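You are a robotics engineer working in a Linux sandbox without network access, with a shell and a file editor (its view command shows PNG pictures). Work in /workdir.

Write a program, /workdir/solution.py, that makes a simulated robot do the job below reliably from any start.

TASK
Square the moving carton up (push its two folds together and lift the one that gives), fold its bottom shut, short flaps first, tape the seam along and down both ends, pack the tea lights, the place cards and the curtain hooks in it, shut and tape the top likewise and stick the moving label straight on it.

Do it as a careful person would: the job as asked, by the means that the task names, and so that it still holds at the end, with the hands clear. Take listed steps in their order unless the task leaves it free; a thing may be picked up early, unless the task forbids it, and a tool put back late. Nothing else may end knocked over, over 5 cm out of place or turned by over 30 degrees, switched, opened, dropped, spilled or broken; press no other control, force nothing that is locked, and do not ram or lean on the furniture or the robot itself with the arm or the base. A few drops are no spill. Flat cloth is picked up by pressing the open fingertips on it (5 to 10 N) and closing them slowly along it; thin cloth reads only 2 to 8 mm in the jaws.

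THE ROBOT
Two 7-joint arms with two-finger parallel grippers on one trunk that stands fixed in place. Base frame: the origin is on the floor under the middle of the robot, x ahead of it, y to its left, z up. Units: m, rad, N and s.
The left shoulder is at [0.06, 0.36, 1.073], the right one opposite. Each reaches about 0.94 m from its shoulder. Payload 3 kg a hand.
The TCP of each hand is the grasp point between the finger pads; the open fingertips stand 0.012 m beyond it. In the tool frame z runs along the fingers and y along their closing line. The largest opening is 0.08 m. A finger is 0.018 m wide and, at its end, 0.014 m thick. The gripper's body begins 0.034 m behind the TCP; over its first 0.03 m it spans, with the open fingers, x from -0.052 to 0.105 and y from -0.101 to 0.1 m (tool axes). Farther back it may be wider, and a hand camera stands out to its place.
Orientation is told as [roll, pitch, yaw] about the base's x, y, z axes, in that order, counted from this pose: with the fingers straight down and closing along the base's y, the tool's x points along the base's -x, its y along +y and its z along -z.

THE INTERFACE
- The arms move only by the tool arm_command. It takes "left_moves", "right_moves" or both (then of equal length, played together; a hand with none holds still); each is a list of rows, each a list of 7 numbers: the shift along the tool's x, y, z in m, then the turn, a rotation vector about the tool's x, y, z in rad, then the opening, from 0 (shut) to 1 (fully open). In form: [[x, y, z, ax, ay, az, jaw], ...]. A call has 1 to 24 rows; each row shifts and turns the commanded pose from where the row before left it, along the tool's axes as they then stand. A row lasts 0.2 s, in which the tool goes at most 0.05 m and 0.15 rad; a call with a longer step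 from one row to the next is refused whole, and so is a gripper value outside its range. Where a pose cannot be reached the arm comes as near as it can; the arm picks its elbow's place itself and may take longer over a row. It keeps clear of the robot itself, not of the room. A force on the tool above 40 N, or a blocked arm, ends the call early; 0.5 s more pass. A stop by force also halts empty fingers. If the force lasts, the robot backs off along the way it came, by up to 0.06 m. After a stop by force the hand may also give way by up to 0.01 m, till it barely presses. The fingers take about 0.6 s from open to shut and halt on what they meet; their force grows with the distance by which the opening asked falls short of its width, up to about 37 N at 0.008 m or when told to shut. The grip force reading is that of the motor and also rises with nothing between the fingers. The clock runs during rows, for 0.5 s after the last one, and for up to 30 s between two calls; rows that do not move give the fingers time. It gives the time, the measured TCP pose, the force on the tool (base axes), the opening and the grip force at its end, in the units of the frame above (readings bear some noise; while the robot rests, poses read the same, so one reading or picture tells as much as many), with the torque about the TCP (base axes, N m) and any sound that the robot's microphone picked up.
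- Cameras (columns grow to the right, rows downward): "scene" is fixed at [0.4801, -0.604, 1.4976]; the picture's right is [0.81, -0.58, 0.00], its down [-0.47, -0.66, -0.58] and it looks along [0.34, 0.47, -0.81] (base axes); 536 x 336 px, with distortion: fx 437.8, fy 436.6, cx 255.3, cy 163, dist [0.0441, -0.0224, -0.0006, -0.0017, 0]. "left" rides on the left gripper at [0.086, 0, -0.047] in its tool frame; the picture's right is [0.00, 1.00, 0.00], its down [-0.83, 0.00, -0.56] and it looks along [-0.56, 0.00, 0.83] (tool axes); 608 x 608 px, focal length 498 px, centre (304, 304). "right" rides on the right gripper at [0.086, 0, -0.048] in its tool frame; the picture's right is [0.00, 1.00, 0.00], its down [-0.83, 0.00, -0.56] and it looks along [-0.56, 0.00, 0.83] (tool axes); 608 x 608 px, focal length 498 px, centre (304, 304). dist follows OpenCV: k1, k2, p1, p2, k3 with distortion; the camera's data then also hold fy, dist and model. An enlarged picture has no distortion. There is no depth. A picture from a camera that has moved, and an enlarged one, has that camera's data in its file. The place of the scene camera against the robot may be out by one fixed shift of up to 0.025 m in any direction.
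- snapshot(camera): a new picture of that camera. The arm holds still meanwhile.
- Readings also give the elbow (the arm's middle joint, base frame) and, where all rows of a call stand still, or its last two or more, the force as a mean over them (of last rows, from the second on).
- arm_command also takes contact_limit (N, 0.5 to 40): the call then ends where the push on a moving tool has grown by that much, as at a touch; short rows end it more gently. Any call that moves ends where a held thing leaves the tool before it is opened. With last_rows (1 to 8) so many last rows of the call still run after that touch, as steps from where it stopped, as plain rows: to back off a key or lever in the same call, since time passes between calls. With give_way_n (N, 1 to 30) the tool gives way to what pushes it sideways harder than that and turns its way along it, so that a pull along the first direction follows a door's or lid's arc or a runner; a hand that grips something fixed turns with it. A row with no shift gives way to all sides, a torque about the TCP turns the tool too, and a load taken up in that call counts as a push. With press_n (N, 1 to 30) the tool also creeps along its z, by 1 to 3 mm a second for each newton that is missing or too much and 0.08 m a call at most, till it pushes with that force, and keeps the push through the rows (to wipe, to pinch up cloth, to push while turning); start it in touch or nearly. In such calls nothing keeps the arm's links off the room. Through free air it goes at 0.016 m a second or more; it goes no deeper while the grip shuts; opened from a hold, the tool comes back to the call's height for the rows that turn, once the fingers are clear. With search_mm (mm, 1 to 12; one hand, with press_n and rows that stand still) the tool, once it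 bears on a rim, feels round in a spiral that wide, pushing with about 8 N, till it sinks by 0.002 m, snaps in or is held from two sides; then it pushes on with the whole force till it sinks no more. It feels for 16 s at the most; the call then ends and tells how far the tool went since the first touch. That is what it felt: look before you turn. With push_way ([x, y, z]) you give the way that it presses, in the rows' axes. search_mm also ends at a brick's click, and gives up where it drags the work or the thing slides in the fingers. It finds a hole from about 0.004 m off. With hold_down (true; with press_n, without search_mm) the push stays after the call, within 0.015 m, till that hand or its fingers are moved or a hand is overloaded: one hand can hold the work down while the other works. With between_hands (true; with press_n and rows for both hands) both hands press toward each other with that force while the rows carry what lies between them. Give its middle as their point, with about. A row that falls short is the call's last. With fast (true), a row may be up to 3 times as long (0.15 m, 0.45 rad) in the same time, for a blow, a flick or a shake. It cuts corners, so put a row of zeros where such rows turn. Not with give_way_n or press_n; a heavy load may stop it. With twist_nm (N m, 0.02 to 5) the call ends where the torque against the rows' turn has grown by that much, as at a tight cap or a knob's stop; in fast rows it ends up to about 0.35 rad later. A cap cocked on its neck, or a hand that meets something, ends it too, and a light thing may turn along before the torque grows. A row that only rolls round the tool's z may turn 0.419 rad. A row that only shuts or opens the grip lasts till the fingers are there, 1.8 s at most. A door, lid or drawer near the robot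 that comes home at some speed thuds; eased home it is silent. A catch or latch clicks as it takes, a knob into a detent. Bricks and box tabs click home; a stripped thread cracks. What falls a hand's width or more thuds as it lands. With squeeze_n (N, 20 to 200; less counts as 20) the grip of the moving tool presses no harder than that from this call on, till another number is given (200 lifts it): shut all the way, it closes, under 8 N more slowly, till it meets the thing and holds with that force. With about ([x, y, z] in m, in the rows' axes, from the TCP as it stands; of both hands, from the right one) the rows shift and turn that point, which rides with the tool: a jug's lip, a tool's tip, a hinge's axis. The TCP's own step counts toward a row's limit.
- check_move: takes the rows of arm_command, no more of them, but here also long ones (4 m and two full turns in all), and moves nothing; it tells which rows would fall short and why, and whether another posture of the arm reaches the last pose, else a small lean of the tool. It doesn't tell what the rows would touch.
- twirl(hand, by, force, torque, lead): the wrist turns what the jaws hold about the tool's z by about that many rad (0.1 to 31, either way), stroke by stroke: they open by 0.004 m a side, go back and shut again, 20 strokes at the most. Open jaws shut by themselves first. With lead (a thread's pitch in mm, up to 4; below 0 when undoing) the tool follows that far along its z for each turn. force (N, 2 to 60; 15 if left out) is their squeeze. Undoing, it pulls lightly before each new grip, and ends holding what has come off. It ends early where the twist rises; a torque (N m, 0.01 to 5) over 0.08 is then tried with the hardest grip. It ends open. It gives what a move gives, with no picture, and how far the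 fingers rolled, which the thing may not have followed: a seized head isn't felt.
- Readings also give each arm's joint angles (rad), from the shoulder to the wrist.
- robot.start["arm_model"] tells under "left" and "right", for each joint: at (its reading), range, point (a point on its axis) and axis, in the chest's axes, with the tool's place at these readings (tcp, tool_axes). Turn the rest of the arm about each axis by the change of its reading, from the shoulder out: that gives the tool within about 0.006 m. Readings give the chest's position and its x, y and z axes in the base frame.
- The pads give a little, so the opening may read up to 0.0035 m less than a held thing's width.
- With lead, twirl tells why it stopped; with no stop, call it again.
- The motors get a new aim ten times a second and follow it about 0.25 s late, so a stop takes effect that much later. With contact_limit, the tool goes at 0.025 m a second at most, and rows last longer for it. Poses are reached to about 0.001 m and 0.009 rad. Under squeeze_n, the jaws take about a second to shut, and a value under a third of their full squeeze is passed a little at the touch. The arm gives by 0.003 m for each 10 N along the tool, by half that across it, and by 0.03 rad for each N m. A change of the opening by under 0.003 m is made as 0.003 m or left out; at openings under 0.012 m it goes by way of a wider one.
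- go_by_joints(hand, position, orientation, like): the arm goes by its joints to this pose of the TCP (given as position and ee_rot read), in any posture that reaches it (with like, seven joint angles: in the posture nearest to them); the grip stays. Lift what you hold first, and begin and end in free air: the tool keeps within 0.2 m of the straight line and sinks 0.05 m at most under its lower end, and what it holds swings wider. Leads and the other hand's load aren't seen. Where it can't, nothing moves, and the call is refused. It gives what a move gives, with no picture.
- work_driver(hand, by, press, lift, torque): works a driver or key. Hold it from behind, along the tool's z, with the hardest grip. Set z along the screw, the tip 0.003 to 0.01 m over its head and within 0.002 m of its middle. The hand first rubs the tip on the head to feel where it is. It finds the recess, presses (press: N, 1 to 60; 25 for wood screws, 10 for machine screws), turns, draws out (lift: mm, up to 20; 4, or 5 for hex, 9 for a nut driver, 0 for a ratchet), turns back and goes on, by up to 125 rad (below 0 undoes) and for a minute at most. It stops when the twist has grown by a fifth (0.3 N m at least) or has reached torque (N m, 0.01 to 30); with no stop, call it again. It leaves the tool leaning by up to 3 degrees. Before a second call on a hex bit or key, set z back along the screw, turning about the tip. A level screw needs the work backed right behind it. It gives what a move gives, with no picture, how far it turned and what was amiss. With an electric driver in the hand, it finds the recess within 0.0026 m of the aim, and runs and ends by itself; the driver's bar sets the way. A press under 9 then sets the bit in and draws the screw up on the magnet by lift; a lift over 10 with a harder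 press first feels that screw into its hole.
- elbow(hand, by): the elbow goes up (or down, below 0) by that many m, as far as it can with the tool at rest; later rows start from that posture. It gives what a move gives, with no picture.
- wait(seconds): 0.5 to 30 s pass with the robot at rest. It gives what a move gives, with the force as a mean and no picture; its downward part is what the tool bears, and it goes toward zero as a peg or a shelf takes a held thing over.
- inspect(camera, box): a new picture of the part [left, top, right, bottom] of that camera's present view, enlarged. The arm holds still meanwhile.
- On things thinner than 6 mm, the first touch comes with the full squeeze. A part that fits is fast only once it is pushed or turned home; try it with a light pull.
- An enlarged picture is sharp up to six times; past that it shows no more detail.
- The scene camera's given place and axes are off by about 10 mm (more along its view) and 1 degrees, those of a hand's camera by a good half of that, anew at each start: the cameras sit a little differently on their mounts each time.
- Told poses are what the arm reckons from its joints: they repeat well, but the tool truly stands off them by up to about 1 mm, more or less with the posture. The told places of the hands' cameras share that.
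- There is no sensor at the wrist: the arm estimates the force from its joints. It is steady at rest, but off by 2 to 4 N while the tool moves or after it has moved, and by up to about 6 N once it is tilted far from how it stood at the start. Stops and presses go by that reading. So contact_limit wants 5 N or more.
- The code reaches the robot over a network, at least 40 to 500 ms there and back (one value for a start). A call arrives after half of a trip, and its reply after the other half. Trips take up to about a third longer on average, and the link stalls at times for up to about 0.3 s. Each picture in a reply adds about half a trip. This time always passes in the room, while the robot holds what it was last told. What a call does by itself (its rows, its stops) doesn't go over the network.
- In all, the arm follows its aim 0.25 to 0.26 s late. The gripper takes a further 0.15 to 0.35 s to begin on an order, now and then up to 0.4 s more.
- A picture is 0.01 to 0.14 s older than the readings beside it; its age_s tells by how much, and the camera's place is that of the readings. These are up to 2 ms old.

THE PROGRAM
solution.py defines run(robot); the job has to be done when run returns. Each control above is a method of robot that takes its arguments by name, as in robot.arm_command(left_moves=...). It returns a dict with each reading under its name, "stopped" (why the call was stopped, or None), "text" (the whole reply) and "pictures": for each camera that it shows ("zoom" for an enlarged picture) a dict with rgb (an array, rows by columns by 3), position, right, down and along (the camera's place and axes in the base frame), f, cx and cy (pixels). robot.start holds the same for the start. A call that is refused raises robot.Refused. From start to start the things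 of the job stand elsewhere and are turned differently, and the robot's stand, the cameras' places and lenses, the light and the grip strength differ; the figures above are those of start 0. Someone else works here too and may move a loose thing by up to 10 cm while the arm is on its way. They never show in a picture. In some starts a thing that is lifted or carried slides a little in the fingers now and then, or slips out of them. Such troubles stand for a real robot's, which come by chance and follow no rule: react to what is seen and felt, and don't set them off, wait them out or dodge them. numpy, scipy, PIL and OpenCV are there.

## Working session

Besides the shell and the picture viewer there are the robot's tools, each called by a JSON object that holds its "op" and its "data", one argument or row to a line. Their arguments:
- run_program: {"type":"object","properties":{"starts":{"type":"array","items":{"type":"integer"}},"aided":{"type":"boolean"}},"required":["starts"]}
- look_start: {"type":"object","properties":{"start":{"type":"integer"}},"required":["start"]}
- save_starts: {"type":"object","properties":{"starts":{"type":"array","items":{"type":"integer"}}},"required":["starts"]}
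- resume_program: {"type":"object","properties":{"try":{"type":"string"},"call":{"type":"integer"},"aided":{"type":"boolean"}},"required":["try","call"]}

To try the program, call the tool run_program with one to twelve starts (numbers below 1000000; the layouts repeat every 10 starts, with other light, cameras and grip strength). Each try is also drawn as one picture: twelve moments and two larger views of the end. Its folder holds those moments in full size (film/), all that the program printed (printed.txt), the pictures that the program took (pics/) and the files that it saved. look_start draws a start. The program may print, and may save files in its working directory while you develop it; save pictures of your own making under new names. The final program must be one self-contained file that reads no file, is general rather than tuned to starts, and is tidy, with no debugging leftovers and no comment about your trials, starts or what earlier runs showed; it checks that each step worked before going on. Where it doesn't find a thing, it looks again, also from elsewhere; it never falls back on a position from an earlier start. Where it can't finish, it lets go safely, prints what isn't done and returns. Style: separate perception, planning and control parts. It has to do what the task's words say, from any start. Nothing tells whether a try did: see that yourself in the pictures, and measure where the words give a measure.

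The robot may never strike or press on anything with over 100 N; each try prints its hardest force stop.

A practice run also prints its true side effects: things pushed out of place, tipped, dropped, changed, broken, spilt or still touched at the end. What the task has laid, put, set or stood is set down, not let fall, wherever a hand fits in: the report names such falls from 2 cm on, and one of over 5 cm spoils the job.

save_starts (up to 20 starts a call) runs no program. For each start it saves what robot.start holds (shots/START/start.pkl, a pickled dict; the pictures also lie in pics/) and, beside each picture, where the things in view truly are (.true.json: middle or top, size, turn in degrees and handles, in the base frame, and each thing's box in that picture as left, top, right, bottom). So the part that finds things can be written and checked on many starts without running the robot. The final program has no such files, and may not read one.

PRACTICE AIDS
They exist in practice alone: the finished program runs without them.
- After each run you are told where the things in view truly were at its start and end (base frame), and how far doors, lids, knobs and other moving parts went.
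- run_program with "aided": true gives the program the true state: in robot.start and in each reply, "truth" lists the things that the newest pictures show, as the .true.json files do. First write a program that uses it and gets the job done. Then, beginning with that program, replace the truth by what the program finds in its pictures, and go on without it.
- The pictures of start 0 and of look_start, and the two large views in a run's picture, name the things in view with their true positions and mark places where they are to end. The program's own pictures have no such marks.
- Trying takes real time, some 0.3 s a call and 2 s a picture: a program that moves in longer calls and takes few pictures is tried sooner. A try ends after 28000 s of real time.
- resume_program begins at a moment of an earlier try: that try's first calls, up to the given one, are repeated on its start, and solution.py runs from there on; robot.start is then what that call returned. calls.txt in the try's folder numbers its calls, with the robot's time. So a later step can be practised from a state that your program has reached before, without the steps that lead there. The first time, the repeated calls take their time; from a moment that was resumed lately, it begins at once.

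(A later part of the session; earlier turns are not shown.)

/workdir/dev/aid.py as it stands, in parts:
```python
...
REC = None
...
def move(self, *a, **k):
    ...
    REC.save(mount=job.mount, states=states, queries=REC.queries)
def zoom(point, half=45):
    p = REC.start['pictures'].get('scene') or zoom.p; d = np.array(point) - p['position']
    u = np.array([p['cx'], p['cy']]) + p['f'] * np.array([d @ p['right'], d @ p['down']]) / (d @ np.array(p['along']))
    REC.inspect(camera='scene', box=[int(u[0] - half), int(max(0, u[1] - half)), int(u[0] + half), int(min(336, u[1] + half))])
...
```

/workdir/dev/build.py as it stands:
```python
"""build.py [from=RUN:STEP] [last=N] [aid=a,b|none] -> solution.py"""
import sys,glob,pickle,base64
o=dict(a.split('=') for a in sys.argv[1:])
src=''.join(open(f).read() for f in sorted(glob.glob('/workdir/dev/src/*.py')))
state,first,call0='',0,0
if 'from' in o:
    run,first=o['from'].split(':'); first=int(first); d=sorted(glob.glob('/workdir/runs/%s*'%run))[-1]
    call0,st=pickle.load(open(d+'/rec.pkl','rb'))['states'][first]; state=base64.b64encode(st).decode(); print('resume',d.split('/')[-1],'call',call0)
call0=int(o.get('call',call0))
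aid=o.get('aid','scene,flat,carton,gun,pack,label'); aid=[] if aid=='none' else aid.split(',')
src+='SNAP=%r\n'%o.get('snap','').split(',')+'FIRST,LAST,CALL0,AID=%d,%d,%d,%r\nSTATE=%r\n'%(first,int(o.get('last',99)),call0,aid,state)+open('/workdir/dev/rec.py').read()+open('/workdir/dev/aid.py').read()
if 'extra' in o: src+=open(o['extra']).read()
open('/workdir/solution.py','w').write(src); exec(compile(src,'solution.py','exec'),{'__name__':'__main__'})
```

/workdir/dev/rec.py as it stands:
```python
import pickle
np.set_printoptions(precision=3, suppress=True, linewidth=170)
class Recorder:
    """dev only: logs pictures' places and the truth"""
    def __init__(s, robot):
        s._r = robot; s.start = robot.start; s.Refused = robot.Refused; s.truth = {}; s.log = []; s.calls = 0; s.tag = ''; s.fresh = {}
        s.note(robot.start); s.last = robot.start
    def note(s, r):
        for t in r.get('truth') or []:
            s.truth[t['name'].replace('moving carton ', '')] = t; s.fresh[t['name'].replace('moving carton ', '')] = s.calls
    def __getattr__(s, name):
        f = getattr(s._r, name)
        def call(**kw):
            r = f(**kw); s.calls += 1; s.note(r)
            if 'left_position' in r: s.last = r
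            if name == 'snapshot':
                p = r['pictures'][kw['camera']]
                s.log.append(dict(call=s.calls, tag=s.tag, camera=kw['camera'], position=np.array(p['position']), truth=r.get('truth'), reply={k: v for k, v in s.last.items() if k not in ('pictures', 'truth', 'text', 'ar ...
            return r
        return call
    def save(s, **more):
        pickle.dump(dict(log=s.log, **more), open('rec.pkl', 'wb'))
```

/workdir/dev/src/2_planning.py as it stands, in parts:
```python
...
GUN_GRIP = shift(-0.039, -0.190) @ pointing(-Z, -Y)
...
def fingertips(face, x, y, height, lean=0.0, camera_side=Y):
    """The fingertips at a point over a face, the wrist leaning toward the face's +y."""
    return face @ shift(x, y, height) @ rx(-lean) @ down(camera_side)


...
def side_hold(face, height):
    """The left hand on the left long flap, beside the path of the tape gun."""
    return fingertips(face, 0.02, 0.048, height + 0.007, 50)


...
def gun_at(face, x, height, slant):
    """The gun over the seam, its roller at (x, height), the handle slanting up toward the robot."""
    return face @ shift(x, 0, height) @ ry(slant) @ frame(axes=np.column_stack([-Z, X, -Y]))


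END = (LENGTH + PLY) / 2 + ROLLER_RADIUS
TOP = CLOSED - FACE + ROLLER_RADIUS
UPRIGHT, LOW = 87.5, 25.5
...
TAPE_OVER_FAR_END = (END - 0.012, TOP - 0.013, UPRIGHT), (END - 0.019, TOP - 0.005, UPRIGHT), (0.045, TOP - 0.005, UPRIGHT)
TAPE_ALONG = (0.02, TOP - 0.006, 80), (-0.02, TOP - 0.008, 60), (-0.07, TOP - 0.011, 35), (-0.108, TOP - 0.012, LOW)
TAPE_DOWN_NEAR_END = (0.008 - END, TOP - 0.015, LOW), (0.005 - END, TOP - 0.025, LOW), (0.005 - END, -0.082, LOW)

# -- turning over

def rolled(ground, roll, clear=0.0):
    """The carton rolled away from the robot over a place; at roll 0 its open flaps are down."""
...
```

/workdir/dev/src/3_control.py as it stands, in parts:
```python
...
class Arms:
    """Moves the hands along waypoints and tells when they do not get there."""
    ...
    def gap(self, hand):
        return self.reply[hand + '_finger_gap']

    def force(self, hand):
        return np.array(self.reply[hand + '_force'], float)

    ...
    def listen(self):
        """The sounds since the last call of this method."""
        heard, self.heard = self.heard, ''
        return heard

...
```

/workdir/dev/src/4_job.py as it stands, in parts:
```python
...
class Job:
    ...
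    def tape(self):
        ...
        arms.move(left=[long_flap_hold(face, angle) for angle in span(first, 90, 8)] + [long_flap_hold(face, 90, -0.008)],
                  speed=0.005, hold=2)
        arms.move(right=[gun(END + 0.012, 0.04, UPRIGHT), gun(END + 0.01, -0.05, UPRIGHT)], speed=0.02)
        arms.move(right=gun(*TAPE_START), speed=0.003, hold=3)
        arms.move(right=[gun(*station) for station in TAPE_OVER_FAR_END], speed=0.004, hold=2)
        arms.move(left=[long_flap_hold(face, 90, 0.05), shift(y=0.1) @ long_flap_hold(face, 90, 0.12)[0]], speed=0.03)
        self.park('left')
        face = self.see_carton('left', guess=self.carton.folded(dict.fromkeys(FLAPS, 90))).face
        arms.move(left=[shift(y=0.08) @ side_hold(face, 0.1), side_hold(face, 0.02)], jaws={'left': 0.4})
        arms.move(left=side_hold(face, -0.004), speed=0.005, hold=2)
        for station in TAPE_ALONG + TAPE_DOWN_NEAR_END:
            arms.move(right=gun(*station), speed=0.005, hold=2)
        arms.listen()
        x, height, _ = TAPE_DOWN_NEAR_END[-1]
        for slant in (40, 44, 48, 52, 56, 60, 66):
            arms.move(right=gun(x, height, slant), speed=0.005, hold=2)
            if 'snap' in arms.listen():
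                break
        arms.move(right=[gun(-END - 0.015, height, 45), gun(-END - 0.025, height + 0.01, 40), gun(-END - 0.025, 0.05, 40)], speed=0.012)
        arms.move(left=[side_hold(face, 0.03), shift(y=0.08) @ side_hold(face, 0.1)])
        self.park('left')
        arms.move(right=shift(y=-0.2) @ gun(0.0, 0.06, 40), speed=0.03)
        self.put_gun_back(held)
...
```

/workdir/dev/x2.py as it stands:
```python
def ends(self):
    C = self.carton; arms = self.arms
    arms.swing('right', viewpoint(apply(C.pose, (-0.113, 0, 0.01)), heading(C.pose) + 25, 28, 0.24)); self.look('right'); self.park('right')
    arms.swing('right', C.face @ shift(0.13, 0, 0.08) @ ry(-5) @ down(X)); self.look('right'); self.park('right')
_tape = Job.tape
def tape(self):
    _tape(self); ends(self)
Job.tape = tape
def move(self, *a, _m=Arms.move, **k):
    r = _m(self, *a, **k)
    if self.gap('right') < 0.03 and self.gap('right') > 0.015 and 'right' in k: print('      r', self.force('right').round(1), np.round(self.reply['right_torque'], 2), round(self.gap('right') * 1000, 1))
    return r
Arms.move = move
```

View /workdir/v/a.png

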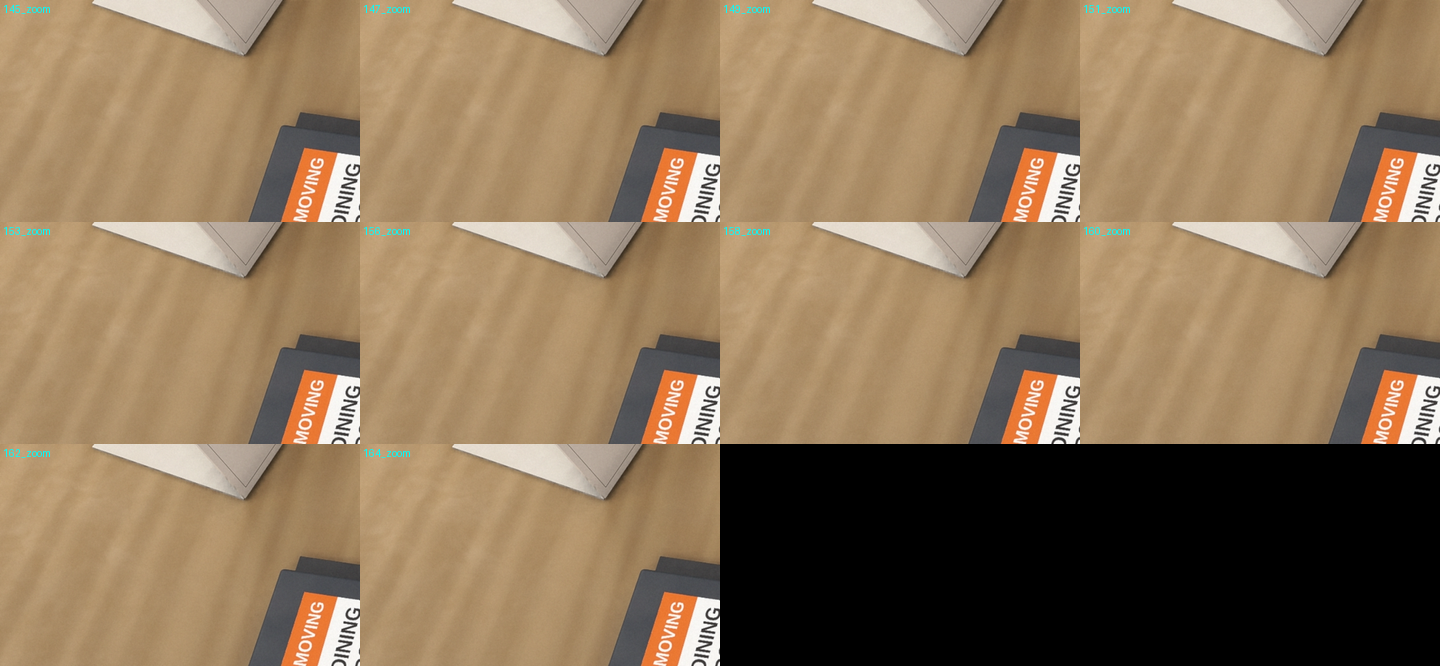

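```bash
cd /workdir; python3 - <<'E'
p='dev/src/2_planning.py'; s=open(p).read()
a=s.index("TAPE_ALONG = "); b=s.index("\n\n# -- turning over")
s=s[:a]+'''TAPE_ALONG = (0.02, TOP - 0.006, 80), (-0.02, TOP - 0.008, 60), (-0.07, TOP - 0.011, 35), (-0.105, TOP - 0.010, LOW)
TAPE_DOWN_NEAR_END = (-END, TOP - 0.009, LOW), (-END, -0.008, LOW), (0.008 - END, -0.014, LOW), (0.008 - END, -0.066, LOW)
'''+s[b:]
s=s.replace("return fingertips(face, 0.02, 0.048, height + 0.007, 50)","return fingertips(face, -0.02, 0.06, height + 0.003, 20)")
open(p,'w').write(s)
p='dev/src/4_job.py'; s=open(p).read()
s=s.replace("side_hold(face, 0.02)], jaws={'left': 0.4})","side_hold(face, 0.02)], jaws={'left': 1.0})")
s=s.replace("for slant in (40, 44, 48, 52, 56, 60, 66):","for slant in (36, 40, 44, 48, 52, 56, 60):")
open(p,'w').write(s)
p='dev/aid.py'; s=open(p).read(); s=s[:s.index("def zoom(")]; open(p,'w').write(s)
E
python3 dev/build.py from=055:4 last=5 extra=dev/x2.py
```

```text
resume 055_start20 call 85
```

{"op": "resume_program", "data": {
  "try": "055_start20",
  "call": 85,
  "aided": true
}}

```text
start 20: the program ran to its end; ended at 391 s after 55 calls; force stops 0; side effects: none; picture: runs/060_start20/film.png
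truly, at the start (base frame, m): moving carton middle [0.738, -0.127, 0.742], turned -94.0 degrees; tea lights middle [0.657, 0.07, 0.77], turned -7.0 degrees; moving carton inside top [0.693, -0.124, 0.823], turned -94.0 degrees; place cards middle [0.636, 0.19, 0.764], turned -93.0 degrees; curtain hooks middle [0.721, 0.186, 0.766], turned -84.0 degrees; moving label middle [0.851, 0.138, 0.824], turned -89.0 degrees; moving carton back bottom flap middle [0.637, -0.281, 0.751], turned to 0.0 degrees (shut 90.0, open 0.0); moving carton back wall middle [0.728, -0.286, 0.751], turned to 178.0 degrees (shut 90.0, open 0.0); moving carton front bottom flap middle [0.647, -0.121, 0.742], turned to 0.0 degrees (shut 90.0, open 0.0); moving carton left bottom flap middle [0.652, -0.091, 0.748], turned to 0.0 degrees (shut 90.0, open 0.0); black felt board middle [0.771, 0.147, 0.744], turned -89.0 degrees; moving carton left wall middle [0.74, -0.097, 0.748], turned to 2.0 degrees (shut 90.0, open 0.0); moving carton back top flap middle [0.819, -0.292, 0.751], turned to 0.0 degrees (shut 90.0, open 0.0); label feeder middle [0.877, 0.138, 0.786], turned -89.0 degrees; red tape gun middle [0.749, -0.506, 0.769], turned -11.0 degrees; moving carton front top flap middle [0.829, -0.132, 0.742], turned to 0.0 degrees (shut 90.0, open 0.0)
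truly, at the end (base frame, m): moving carton middle [0.697, -0.133, 0.871], turned 180.0 degrees; tea lights middle [0.657, 0.07, 0.77], turned -7.0 degrees; moving carton inside top [0.696, -0.215, 0.916], turned 180.0 degrees; place cards middle [0.636, 0.19, 0.764], turned -93.0 degrees; curtain hooks middle [0.721, 0.186, 0.766], turned -84.0 degrees; moving label middle [0.851, 0.138, 0.824], turned -89.0 degrees; moving carton right bottom flap middle [0.622, -0.216, 0.918], turned to 89.9 degrees (shut 90.0, open 0.0); moving carton back bottom flap middle [0.69, -0.256, 0.922], turned to 90.1 degrees (shut 90.0, open 0.0); moving carton right wall middle [0.581, -0.215, 0.871], turned to 87.7 degrees (shut 90.0, open 0.0); moving carton back wall middle [0.69, -0.297, 0.871], turned to 92.3 degrees (shut 90.0, open 0.0); moving carton front bottom flap middle [0.696, -0.174, 0.922], turned to 90.2 degrees (shut 90.0, open 0.0); moving carton left bottom flap middle [0.764, -0.214, 0.918], turned to 89.9 degrees (shut 90.0, open 0.0)
truly, parts that move: moving carton back bottom flap turns from 90 (shut) to 0 (open) degrees: 0 at the start, 0 to 90.3 on the way, 90.1 at the end; moving carton back wall turns from 90 (shut) to 0 (open) degrees: 178 at the start, 92.3 to 178 on the way, 92.3 at the end; moving carton front bottom flap turns from 90 (shut) to 0 (open) degrees: 0 at the start, 0 to 90.3 on the way, 90.2 at the end; moving carton left bottom flap turns from 90 (shut) to 0 (open) degrees: 0 at the start, 0 to 90 on the way, 89.9 at the end; moving carton left wall turns from 90 (shut) to 0 (open) degrees: 2 at the start, 2 to 87.7 on the way, 87.7 at the end; moving carton back top flap turns from 90 (shut) to 0 (open) degrees: 0 at the start, 0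 to 1.3 on the way, 1.3 at the end; moving carton front top flap turns from 90 (shut) to 0 (open) degrees: 0 at the start, 0 to 1.9 on the way, 1.1 at the end; moving carton right bottom flap turns from 90 (shut) to 0 (open) degrees: 88.8 at the start, 88.8 to 90 on the way, 89.9 at the end
.3  0.1 -3.8] [-0.22 -0.23  0.41] 21.9
  gun in hand off [-0.  1. -1.] [-2. -0. -0.] 0
  carton (0.682 -0.221 0.871|-5) off [0 0] corner 88 [88, 88, 52, 51] tilt 90
   #97 tape:1028  l F[ 0 -1 13] e[ 0 -1  8] 
   #98 tape:1030  l F[ 0 -1 13] e[ 0 -1  8] 
      r [ 1.9  0.8 -2.8] [-0.47 -0.31  0.29] 21.9
   #99 tape:1031  l F[ 0 -1 13] e[-1 -1  8] r F[ 8  0 -3] e[1 0 1] rip
      r [ 8.   0.4 -3. ] [-0.19 -1.18  0.29] 21.9
   #101 tape:1032  l F[ 0 -1 12] e[ 0 -1  7] rip rip,
      r [ 2.5 -0.8  5.3] [-0.14 -0.19  0.21] 21.9
  carton (0.681 -0.220 0.871|-5) off [0 1] corner 88 [90, 90, 90, 90] tilt 90
   #106 tape:1037  l F[-2  0 14] e[0 0 8] 
   #107 tape:1039  l F[-2 -1 14] e[ 0 -1  8] rip
      r [4.  0.5 3.4] [-0.01 -0.37  0.41] 21.9
   #108 tape:1039  l F[-1 -1 14] e[ 0 -1  8] rip rip,
      r [ 3.8 -0.2  2.9] [-0.11 -0.75  0.45] 21.9
   #110 tape:1039  l F[-2 -1 14] e[ 0 -1  8] rip
      r [3.7 2.2 1.4] [-0.21 -0.84  0.43] 22.2
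   #111 tape:1039  l F[-1 -1 14] e[ 0 -1  8] rip rip,
      r [4.2 0.7 0.9] [-0.22 -0.74  0.48] 22.2
   #112 tape:1039  l F[-1 -1 14] e[ 0 -1  8] 
      r [ 1.8  0.9 -2.2] [-0.38 -0.09  0.38] 21.9
   #113 tape:1039  l F[-2 -1 14] e[ 0 -1  8] 
      r [ 2.4  1.6 -3.3] [-0.28 -0.14  0.46] 21.9
   #114 tape:1039  l F[ 3 -3 14] e[1 0 8] rip
      r [-2.8  2.3 -3.7] [-0.09  0.51  0.43] 21.9
   #115 tape:1039  l F[ 3 -3 14] e[1 0 8] rip
      r [-1.   0.7 -1.7] [-0.4   0.43  0.59] 21.9
   #116 tape:1043  l F[ 2 -3 14] e[1 0 8] 
      r [-0.7  0.9 -3.3] [-0.31  0.48  0.38] 22.2
   #117 tape:1043  l F[ 3 -2 14] e[1 0 8] 
      r [-1.9  1.6 -2.3] [-0.3   0.55  0.24] 22.2
   #118 tape:1043  l F[ 2 -2 14] e[1 0 8] 
      r [-1.9  3.1 -1.5] [-0.33  0.62  0.3 ] 22.2
   #119 tape:1043  l F[ 5 -3 14] e[2 0 8] 
      r [-4.6  1.4  1. ] [-0.56  0.42  0.15] 22.2
   #120 tape:1043  l F[ 7 -2 14] e[3 1 8] r F[-9  1  3] e[-3  1  1] 
      r [-9.2  1.4  3.4] [-0.29  0.48  0.42] 22.2
   #121 tape:1043  l F[ 7 -1 13] e[3 2 8] r F[-10   0   6] e[-3  1  1] 
      r [-10.2  -0.5   5.5] [-0.18  0.51  0.52] 22.5
   #122 tape:1043  l F[ 7 -2 12] e[3 1 8] r F[-14  -1  12] e[-4  2  4] 
      r [-14.4  -0.6  11.8] [-0.13  0.59  0.53] 23.1
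   #123 tape:1046  l F[ 3 -1 14] e[2 0 8] snap
      r [ 2.6  0.1 -2.9] [-0.3  -0.1   0.31] 23.1
      r [ 3.9  2.3 -3.8] [-0.23 -0.1   0.49] 23.1
      r [ 0.3  3.1 -4. ] [-0.43  0.35  0.05] 21.9
      r [-0.4  4.6  4.5] [-0.35  0.11  0.11] 21.9
  carton (0.694 -0.215 0.871|-0) off [12  6] corner 88 [89, 89, 90, 90] tilt 90
```

```bash
cd /workdir; python3 dev/show.py 600 2 last -2 -1
```

```text
/workdir/runs/060_start20 (1200, 600)
```

View /workdir/v/a.png

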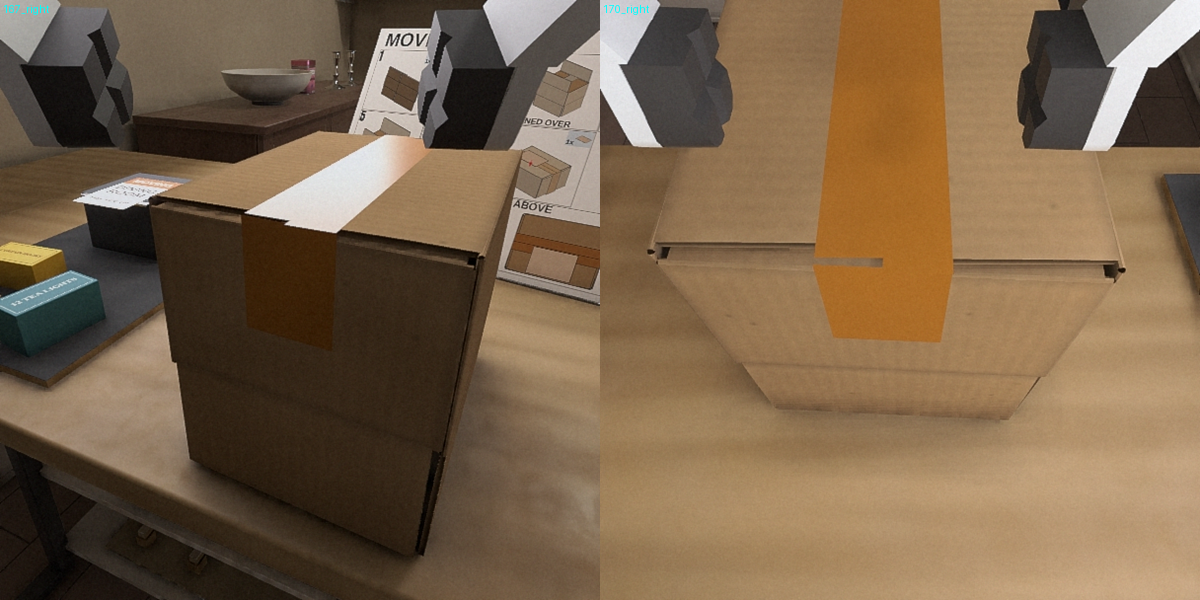

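```bash
cd /workdir; cat > dev/x3.py <<'E'
def tape(self):
    arms = self.arms; face = self.carton.face; held = GUN_GRIP
    def gun(x, height, slant): return gun_at(face, x, height, slant) @ held
    arms.aim['right'] = gun(0.008 - END, -0.066, LOW); arms.jaw['right'] = 0.0
    for st in [(0.004, -0.066, 35), (0.0, -0.066, 42)] + [(-d, -0.066, 45) for d in (0.005, 0.01, 0.015, 0.02, 0.025)] + [(-0.025, h, 40) for h in (-0.056, -0.045, -0.03, -0.015, 0.0, 0.02, 0.05)]:
        arms.move(right=gun(st[0] - END, *st[1:]), speed=0.004, hold=3); s = arms.listen()
        print(np.round(st, 3), arms.force('right').round(1), np.round(arms.reply['right_torque'], 2), round(arms.gap('right') * 1000, 1), s[-12:])
        if 'snap' in s: break
    REC.snapshot(camera='scene')
Job.tape = tape
Arms.move = _move
E
python3 dev/build.py from=055:4 call=115 last=5 extra=dev/x3.py
```

```text
resume 055_start20 call 85
```

{"op": "resume_program", "data": {
  "try": "060_start20",
  "call": 115,
  "aided": true
}}

```text
start 20: the program ran to its end; ended at 369 s after 16 calls; force stops 0; side effects: moving carton front bottom is still touched; tape gun is still touched; picture: runs/061_start20/film.png
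truly, at the start (base frame, m): moving carton middle [0.738, -0.127, 0.742], turned -94.0 degrees; tea lights middle [0.657, 0.07, 0.77], turned -7.0 degrees; moving carton inside top [0.693, -0.124, 0.823], turned -94.0 degrees; place cards middle [0.636, 0.19, 0.764], turned -93.0 degrees; curtain hooks middle [0.721, 0.186, 0.766], turned -84.0 degrees; moving label middle [0.851, 0.138, 0.824], turned -89.0 degrees; moving carton back bottom flap middle [0.637, -0.281, 0.751], turned to 0.0 degrees (shut 90.0, open 0.0); moving carton back wall middle [0.728, -0.286, 0.751], turned to 178.0 degrees (shut 90.0, open 0.0); moving carton front bottom flap middle [0.647, -0.121, 0.742], turned to 0.0 degrees (shut 90.0, open 0.0); moving carton left bottom flap middle [0.652, -0.091, 0.748], turned to 0.0 degrees (shut 90.0, open 0.0); black felt board middle [0.771, 0.147, 0.744], turned -89.0 degrees; moving carton left wall middle [0.74, -0.097, 0.748], turned to 2.0 degrees (shut 90.0, open 0.0); moving carton back top flap middle [0.819, -0.292, 0.751], turned to 0.0 degrees (shut 90.0, open 0.0); label feeder middle [0.877, 0.138, 0.786], turned -89.0 degrees; red tape gun middle [0.749, -0.506, 0.769], turned -11.0 degrees; moving carton front top flap middle [0.829, -0.132, 0.742], turned to 0.0 degrees (shut 90.0, open 0.0)
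truly, at the end (base frame, m): moving carton middle [0.694, -0.139, 0.871], turned 175.0 degrees; tea lights middle [0.657, 0.07, 0.77], turned -7.0 degrees; place cards middle [0.636, 0.19, 0.764], turned -93.0 degrees; curtain hooks middle [0.721, 0.186, 0.766], turned -84.0 degrees; moving label middle [0.851, 0.138, 0.824], turned -89.0 degrees; moving carton front bottom flap middle [0.691, -0.18, 0.922], turned to 90.2 degrees (shut 90.0, open 0.0); red tape gun middle [0.458, -0.201, 1.105], turned -5.0 degrees; moving carton right bottom flap middle [0.613, -0.216, 0.918], turned to 89.9 degrees (shut 90.0, open 0.0); moving carton back bottom flap middle [0.678, -0.261, 0.922], turned to 90.0 degrees (shut 90.0, open 0.0); moving carton left bottom flap middle [0.755, -0.225, 0.918], turned to 89.9 degrees (shut 90.0, open 0.0); moving carton right wall middle [0.573, -0.212, 0.871], turned to 87.6 degrees (shut 90.0, open 0.0); moving carton front top flap middle [0.694, -0.14, 0.78], turned to 1.1 degrees (shut 90.0, open 0.0); moving carton back wall middle [0.674, -0.302, 0.871], turned to 92.4 degrees (shut 90.0, open 0.0); moving carton left wall middle [0.796, -0.229, 0.871], turned to 87.6 degrees (shut 90.0, open 0.0); moving carton right top flap middle [0.573, -0.212, 0.784], turned to 0.0 degrees (shut 90.0, open 0.0); moving carton left top flap middle [0.796, -0.23, 0.784], turned to -0.0 degrees (shut 90.0, open 0.0)
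truly, parts that move: moving carton back bottom flap turns from 90 (shut) to 0 (open) degrees: 0 at the start, 0 to 90.3 on the way, 90 at the end; moving carton back wall turns from 90 (shut) to 0 (open) degrees: 178 at the start, 92.3 to 178 on the way, 92.4 at the end; moving carton front bottom flap turns from 90 (shut) to 0 (open) degrees: 0 at the start, 0 to 90.3 on the way, 90.2 at the end; moving carton left bottom flap turns from 90 (shut) to 0 (open) degrees: 0 at the start, 0 to 90 on the way, 89.9 at the end; moving carton left wall turns from 90 (shut) to 0 (open) degrees: 2 at the start, 2 to 87.7 on the way, 87.6 at the end; moving carton back top flap turns from 90 (shut) to 0 (open) degrees: 0 at the start, 0 to 1 on the way, 0.7 at the end; moving carton front top flap turns from 90 (shut) to 0 (open) degrees: 0 at the start, 0 to 1.2 on the way, 1.1 at the end; moving carton right bottom flap turns from 90 (shut) to 0 (open) degrees: 88.8 at the start, 88.8 to 90 on the way, 89.9 at the end
== 4 tape the bottom (call 115, 339 s)
[ 0.004 -0.066 35.   ] [ 0.6  0.7 -4.1] [-0.25  0.2   0.36] 21.9 
[ 0.    -0.066 42.   ] [ 4.5  0.3 -3.8] [-0.18 -0.12  0.55] 21.9 
[-0.005 -0.066 45.   ] [ 4.5  1.4 -3.5] [-0.28 -0.1   0.49] 21.9 
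[-0.01  -0.066 45.   ] [ 4.4  1.2 -4.6] [-0.07 -0.07  0.56] 21.9 
[-0.015 -0.066 45.   ] [ 3.6  0.6 -3.9] [-0.1  -0.09  0.48] 21.9 
[-0.02  -0.066 45.   ] [ 3.4  0.9 -4.1] [-0.15 -0.11  0.39] 21.9 
[-0.025 -0.066 45.   ] [ 3.8  0.6 -4.1] [-0.12 -0.16  0.54] 21.9 
[-0.025 -0.056 40.   ] [ 3.6  0.8 -4.2] [-0.1  -0.11  0.45] 21.9 
[-0.025 -0.045 40.   ] [ 3.   0.2 -2.9] [-0.29 -0.02  0.34] 21.9 
[-0.025 -0.03  40.   ] [ 1.9  1.3 -4.9] [-0.08 -0.08  0.23] 21.9 
[-0.025 -0.015 40.   ] [ 4.6  1.7 -4.7] [-0.07 -0.05  0.59] 21.9 
[-0.025  0.    40.   ] [ 3.5  0.3 -4.7] [-0.11 -0.07  0.41] 21.9 
[-0.025  0.02  40.   ] [ 2.4  1.7 -4.5] [-0.13 -0.19  0.19] 21.9 
[-0.025  0.05  40.   ] [ 4.   0.7 -3.7] [-0.24 -0.08  0.4 ] 21.9 heard: snap
```

```bash
cd /workdir; ls; ls dev dev/src; wc -l dev/src/*; ls runs | tail -8
```

```text
dev
pics
runs
shots
solution.py
start0
v
dev:
aid.py
base0.py
build.py
cf.py
e1.py
e2.py
e3.py
e4.py
ik.py
kin.py
lay.py
lib1.py
lib2.py
mont.py
off.py
rec.py
show.py
src
sv.py
t1.py
t10.py
t11.py
t2.py
t3.py
t4.py
t5.py
t6.py
t7.py
t8.py
t9.py
util.py
x1.py
x2.py
x3.py

dev/src:
0a_geometry.py
0b_models.py
1a_views.py
2_planning.py
3_control.py
4_job.py
  131 dev/src/0a_geometry.py
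  115 dev/src/0b_models.py
   82 dev/src/1a_views.py
  356 dev/src/2_planning.py
  129 dev/src/3_control.py
  357 dev/src/4_job.py
 1170 total
054_start20
055_start20
056_start20
057_start20
058_start20
059_start20
060_start20
061_start20
```

```bash
cd /workdir; cat dev/src/0a_geometry.py dev/src/0b_models.py dev/src/1a_views.py
```

```text
"""Erect a moving carton, tape its bottom, pack it, tape its top and label it.

Parts: geometry, perception (what is where), planning (hand poses for each
step), control (arm motion) and the job, which looks, acts and checks in turn.
Lengths are in m and angles in degrees; poses are 4 x 4 matrices in the base frame.
"""
import itertools
from dataclasses import dataclass, replace

import cv2
import numpy as np
from numpy.linalg import inv, norm
from scipy.optimize import least_squares
from scipy.spatial.transform import Rotation

# ---------------------------------------------------------------------------
# Geometry
# ---------------------------------------------------------------------------

X, Y, Z = np.eye(3)
HANDS = ('left', 'right')
SIDE = {'left': 1, 'right': -1}


def sin(degrees):
    return np.sin(np.radians(degrees))


def cos(degrees):
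    return np.cos(np.radians(degrees))


def wrap(degrees, period=360):
    return (degrees + period / 2) % period - period / 2


def unit(vector):
    vector = np.asarray(vector, float)
    return vector / norm(vector, axis=-1, keepdims=True)


def frame(origin=(0, 0, 0), axes=np.eye(3)):
    pose = np.eye(4)
    pose[:3, :3], pose[:3, 3] = axes, origin
    return pose


def shift(x=0.0, y=0.0, z=0.0):
    return frame((x, y, z))


def rx(degrees):
    c, s = cos(degrees), sin(degrees)
    return frame(axes=[[1, 0, 0], [0, c, -s], [0, s, c]])


def ry(degrees):
    c, s = cos(degrees), sin(degrees)
    return frame(axes=[[c, 0, s], [0, 1, 0], [-s, 0, c]])


def rz(degrees):
    c, s = cos(degrees), sin(degrees)
    return frame(axes=[[c, -s, 0], [s, c, 0], [0, 0, 1]])


def nudge(change):
    """The pose for a shift (m) followed by a rotation vector (degrees)."""
    return frame(change[:3], cv2.Rodrigues(np.radians(change[3:6]))[0])


def apply(pose, points):
    return np.asarray(points, float) @ pose[:3, :3].T + pose[:3, 3]


def place(pose):
    return pose[:3, 3].copy()


def heading(pose):
    return np.degrees(np.arctan2(pose[1, 0], pose[0, 0]))


def turn_between(first, second):
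    """The rotation vector (rad, in the first pose's axes) that leads to the second."""
    return Rotation.from_matrix(first[:3, :3].T @ second[:3, :3]).as_rotvec()


def apart(first, second):
    """The distance and the angle between two poses."""
    return norm(place(first) - place(second)), np.degrees(norm(turn_between(first, second)))


def between(first, second, share):
    turn = Rotation.from_rotvec(share * turn_between(first, second)).as_matrix()
    return frame(place(first) + share * (place(second) - place(first)), first[:3, :3] @ turn)


def pointing(along, camera_side):
    """Tool axes with the fingers along one direction and the camera toward the other."""
    z = unit(along)
    x = unit(camera_side - z * np.dot(camera_side, z))
    return frame(axes=np.column_stack([x, np.cross(z, x), z]))


def span(first, last, step):
    """Evenly spaced values from first to last, at most step apart."""
    return np.linspace(first, last, int(np.ceil(abs(last - first) / step - 1e-9)) + 1)


@dataclass
class Box:
    pose: np.ndarray
    size: tuple

    def distance(self, points):
        """How far each point lies outside the box (below 0 inside)."""
        beyond = np.abs(apply(inv(self.pose), points)) - np.array(self.size) / 2
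        return norm(np.maximum(beyond, 0), axis=-1) + np.minimum(beyond.max(axis=-1), 0)

    def corners(self):
        signs = np.array(list(itertools.product((-1, 1), repeat=3)))
        return apply(self.pose, signs * np.array(self.size) / 2)


def box_from(pose, x, y, z):
    """The box that covers these ranges in the axes of a pose."""
    ranges = np.array([x, y, z], float)
    return Box(pose @ frame(ranges.mean(axis=1)), tuple(np.abs(ranges[:, 1] - ranges[:, 0])))


# ---------------------------------------------------------------------------
# What the things and the hands measure
# ---------------------------------------------------------------------------

TABLE = 0.74
BOARD_SIZE = (0.35, 0.26, 0.009)
BOARD_TOP = TABLE + BOARD_SIZE[2]
PACK_SIZES = {'tea lights': (0.082, 0.042, 0.042), 'place cards': (0.095, 0.052, 0.030),
              'curtain hooks': (0.075, 0.045, 0.034)}
LABEL_SIZE = (0.114, 0.076)
LABEL_HEIGHT = 0.824

# The carton: between the middles of its walls, and from the middle of a wall to its hinges.
LENGTH, WIDTH, FLAP, PLY = 0.223, 0.164, 0.080, 0.0035
LONG_HINGE, SHORT_HINGE, FACE = 0.051, 0.047, 0.049
STANDING, CLOSED = LONG_HINGE + FLAP, LONG_HINGE + PLY / 2
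FLAT_WIDTH = 0.383
FLAPS = NEAR, FAR, LEFT, RIGHT = range(4)

# The tape gun, from the middle of its roller; it lies on its side, the handle toward -y.
ROLLER_RADIUS, ROLL_RADIUS, ROLL_CENTRE = 0.012, 0.0545, (-0.0625, -0.1065)
HANDLE = (-0.050, -0.028), (-0.297, -0.168), (-0.017, 0.017)
GUN_HEIGHT = TABLE + 0.029

OPENING, TIP, FINGER = 0.08, 0.012, 0.009
SHOULDER = {hand: np.array([0.06, 0.36 * SIDE[hand], 1.073]) for hand in HANDS}
CAMERA = shift(0.086, 0, -0.047) @ ry(-34.26) @ rz(90)


def hand_boxes(pose, gap, fingers=True):
    parts = [((-0.024, 0.024), (-0.101, 0.101), (-0.105, -0.034)),
             ((-0.052, 0.0), (-0.018, 0.018), (-0.080, -0.042)),
             ((0.0, 0.112), (-0.018, 0.018), (-0.080, -0.047)),
             ((-0.047, 0.047), (-0.047, 0.047), (-0.300, -0.105))]
    for side in (1, -1) if fingers else ():
        parts.append(((-FINGER, FINGER), (side * gap / 2, side * (gap / 2 + 0.014)), (-0.008, TIP)))
        parts.append(((-0.011, 0.011), (side * gap / 2, side * (gap / 2 + 0.024)), (-0.034, -0.008)))
    return [box_from(pose, *part) for part in parts]


def gun_boxes(pose):
    """Boxes that cover the handle, the roll and the head."""
    hub = pose @ shift(*ROLL_CENTRE)
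    roll = [box_from(hub @ rz(turn), (-0.052, 0.052), (-0.0215, 0.0215), (-0.029, 0.024))
            for turn in (0, 45, 90, 135)]
    return [box_from(pose, *HANDLE), box_from(pose, (-0.05, 0.012), (-0.06, 0.012), (-0.029, 0.026)),
            Box(hub, (0.028, 0.028, 0.058)), *roll]


def feeder_box(label):
    return box_from(label, (-0.034, 0.086), (-0.060, 0.060), (BOARD_TOP - LABEL_HEIGHT, 0))


def label_box(label):
    return Box(label, (*LABEL_SIZE, 0.0004))


@dataclass(frozen=True)
class Carton:
    """The opened carton: x runs along its seam and z toward the flaps called upper."""

    pose: np.ndarray
    corner: float = 90.0
    upper: tuple = (0.0, 0.0, 0.0, 0.0)
    lower: tuple = (0.0, 0.0, 0.0, 0.0)

    @property
    def face(self):
        """The middle of the plane in which the upper flaps are hinged."""
        return self.pose @ shift(z=FACE)

    def folded(self, angles):
        return replace(self, upper=tuple(angles.get(flap, old) for flap, old in enumerate(self.upper)))

    def wall(self, flap):
        """A wall's middle, with x along it and y inward, and its length."""
        if flap in (NEAR, FAR):
            side = 1 if flap == FAR else -1
            return self.pose @ shift(side * LENGTH / 2) @ rz(self.corner + 90 - 90 * side), WIDTH
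        side = 1 if flap == LEFT else -1
        middle = side * WIDTH / 2 * np.array([cos(self.corner), sin(self.corner)])
        return self.pose @ shift(*middle) @ rz(90 + 90 * side), LENGTH

    def flap_box(self, flap, end=1):
        wall, length = self.wall(flap)
        hinge = SHORT_HINGE if flap in (NEAR, FAR) else LONG_HINGE
        angle = (self.upper if end > 0 else self.lower)[flap]
        half = length / 2 - (0.0055 if flap in (NEAR, FAR) else 0.0015)
        return box_from(wall @ shift(z=end * hinge) @ rx(-end * angle),
                        (-half, half), (-PLY / 2, PLY / 2), (0, end * FLAP))

    def boxes(self):
        walls = []
        for flap in FLAPS:
            wall, length = self.wall(flap)
            height = 2 * (SHORT_HINGE if flap in (NEAR, FAR) else LONG_HINGE)
            walls.append(Box(wall, (length + (-PLY if flap in (NEAR, FAR) else PLY), PLY, height)))
        return walls + [self.flap_box(flap, end) for end in (1, -1) for flap in FLAPS]


@dataclass
class Scene:
    """What lies on the table besides the carton."""

    table_edge: float
    board: Box
    label: np.ndarray
    gun: np.ndarray
    packs: dict

    def obstacles(self, without=None):
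        packs = [box for name, box in self.packs.items() if name != without]
        return [self.board, feeder_box(self.label), label_box(self.label), *gun_boxes(self.gun), *packs]


# ---------------------------------------------------------------------------
# Perception: pictures and the cameras' mounts
# ---------------------------------------------------------------------------

class View:
    """A picture of a hand's camera, with the place that it was taken from."""

    def __init__(self, picture, hand, hands, mount=np.eye(4)):
        self.hand, self.hands = hand, hands
        self.rgb = np.ascontiguousarray(picture['rgb'], np.uint8)
        self.f, self.centre = float(picture['f']), np.array([picture['cx'], picture['cy']]) - 0.5
        axes = np.column_stack([picture[name] for name in ('right', 'down', 'along')])
        self.told = frame(picture['position'], Rotation.from_matrix(axes).as_matrix())
        self.remount(mount)

    def remount(self, mount):
        self.pose = self.told @ mount
        self.inverse = inv(self.pose)
        self.eye = place(self.pose)

    def pixels(self, points):
        local = apply(self.inverse, points)
        return self.centre + self.f * local[..., :2] / np.maximum(local[..., 2:], 1e-3)

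    def directions(self, pixels):
        """The rays through pixels, in the camera's axes."""
        plane = (np.asarray(pixels, float) - self.centre) / self.f
        return unit(np.concatenate([plane, np.ones_like(plane[..., :1])], axis=-1))

    def on_level(self, pixels, height):
        """Where the rays through pixels meet a level plane."""
        rays = self.directions(pixels) @ self.pose[:3, :3].T
        return self.eye + rays * (height - self.eye[2]) / np.minimum(rays[..., 2:], -1e-3)


def matched_rays(views):
    """For each pair of views, the rays of the features that both show."""
    sift = cv2.SIFT_create(2500, contrastThreshold=0.015)
    features = []
    for view in views:
        points, traits = sift.detectAndCompute(cv2.cvtColor(view.rgb, cv2.COLOR_RGB2GRAY), None)
        features.append((view.directions([point.pt for point in points]), traits))
    pairs = []
    for i, j in itertools.combinations(range(len(views)), 2):
        matches = cv2.BFMatcher().knnMatch(features[i][1], features[j][1], k=2)
        index = np.array([(a.queryIdx, a.trainIdx) for a, b in matches if a.distance < 0.75 * b.distance])
        if len(index):
            pairs.append((views[i], views[j], features[i][0][index[:, 0]], features[j][0][index[:, 1]]))
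    return pairs


def calibrate(views):
    """How each hand's camera sits off its told place: its rays must meet those of the other views."""
    spread = np.tile([0.005] * 3 + [0.5] * 3, 2)

    def mounts(values):
        return dict(zip(HANDS, map(nudge, (values * spread).reshape(2, 6))))

    def misses(values, pairs):
        mount, result = mounts(values), []
        for first, second, first_rays, second_rays in pairs:
            a, b = first.told @ mount[first.hand], second.told @ mount[second.hand]
            base = place(b) - place(a)
            rays_a, rays_b = first_rays @ a[:3, :3].T, second_rays @ b[:3, :3].T
            normal_a, normal_b = np.cross(base, rays_a), np.cross(base, rays_b)
            scale = np.hypot(norm(normal_a, axis=1), norm(normal_b, axis=1))
            result.append(first.f * np.sum(normal_a * rays_b, axis=1) / scale)
        return result

    matches, values = matched_rays(views), np.zeros(12)
    for gate in (20, 6, 2.5, 2):
        pairs = [(a, b, rays_a[abs(miss) < gate], rays_b[abs(miss) < gate])
                 for (a, b, rays_a, rays_b), miss in zip(matches, misses(values, matches))]

        def residuals(values):
            weighted = [miss * min(1, (20 / max(len(miss), 1)) ** 0.5) for miss in misses(values, pairs)]
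            return np.concatenate(weighted + [values])

        values = least_squares(residuals, values, loss='soft_l1', f_scale=gate / 4).x
    return mounts(values), sum(len(pair[2]) for pair in pairs)
```

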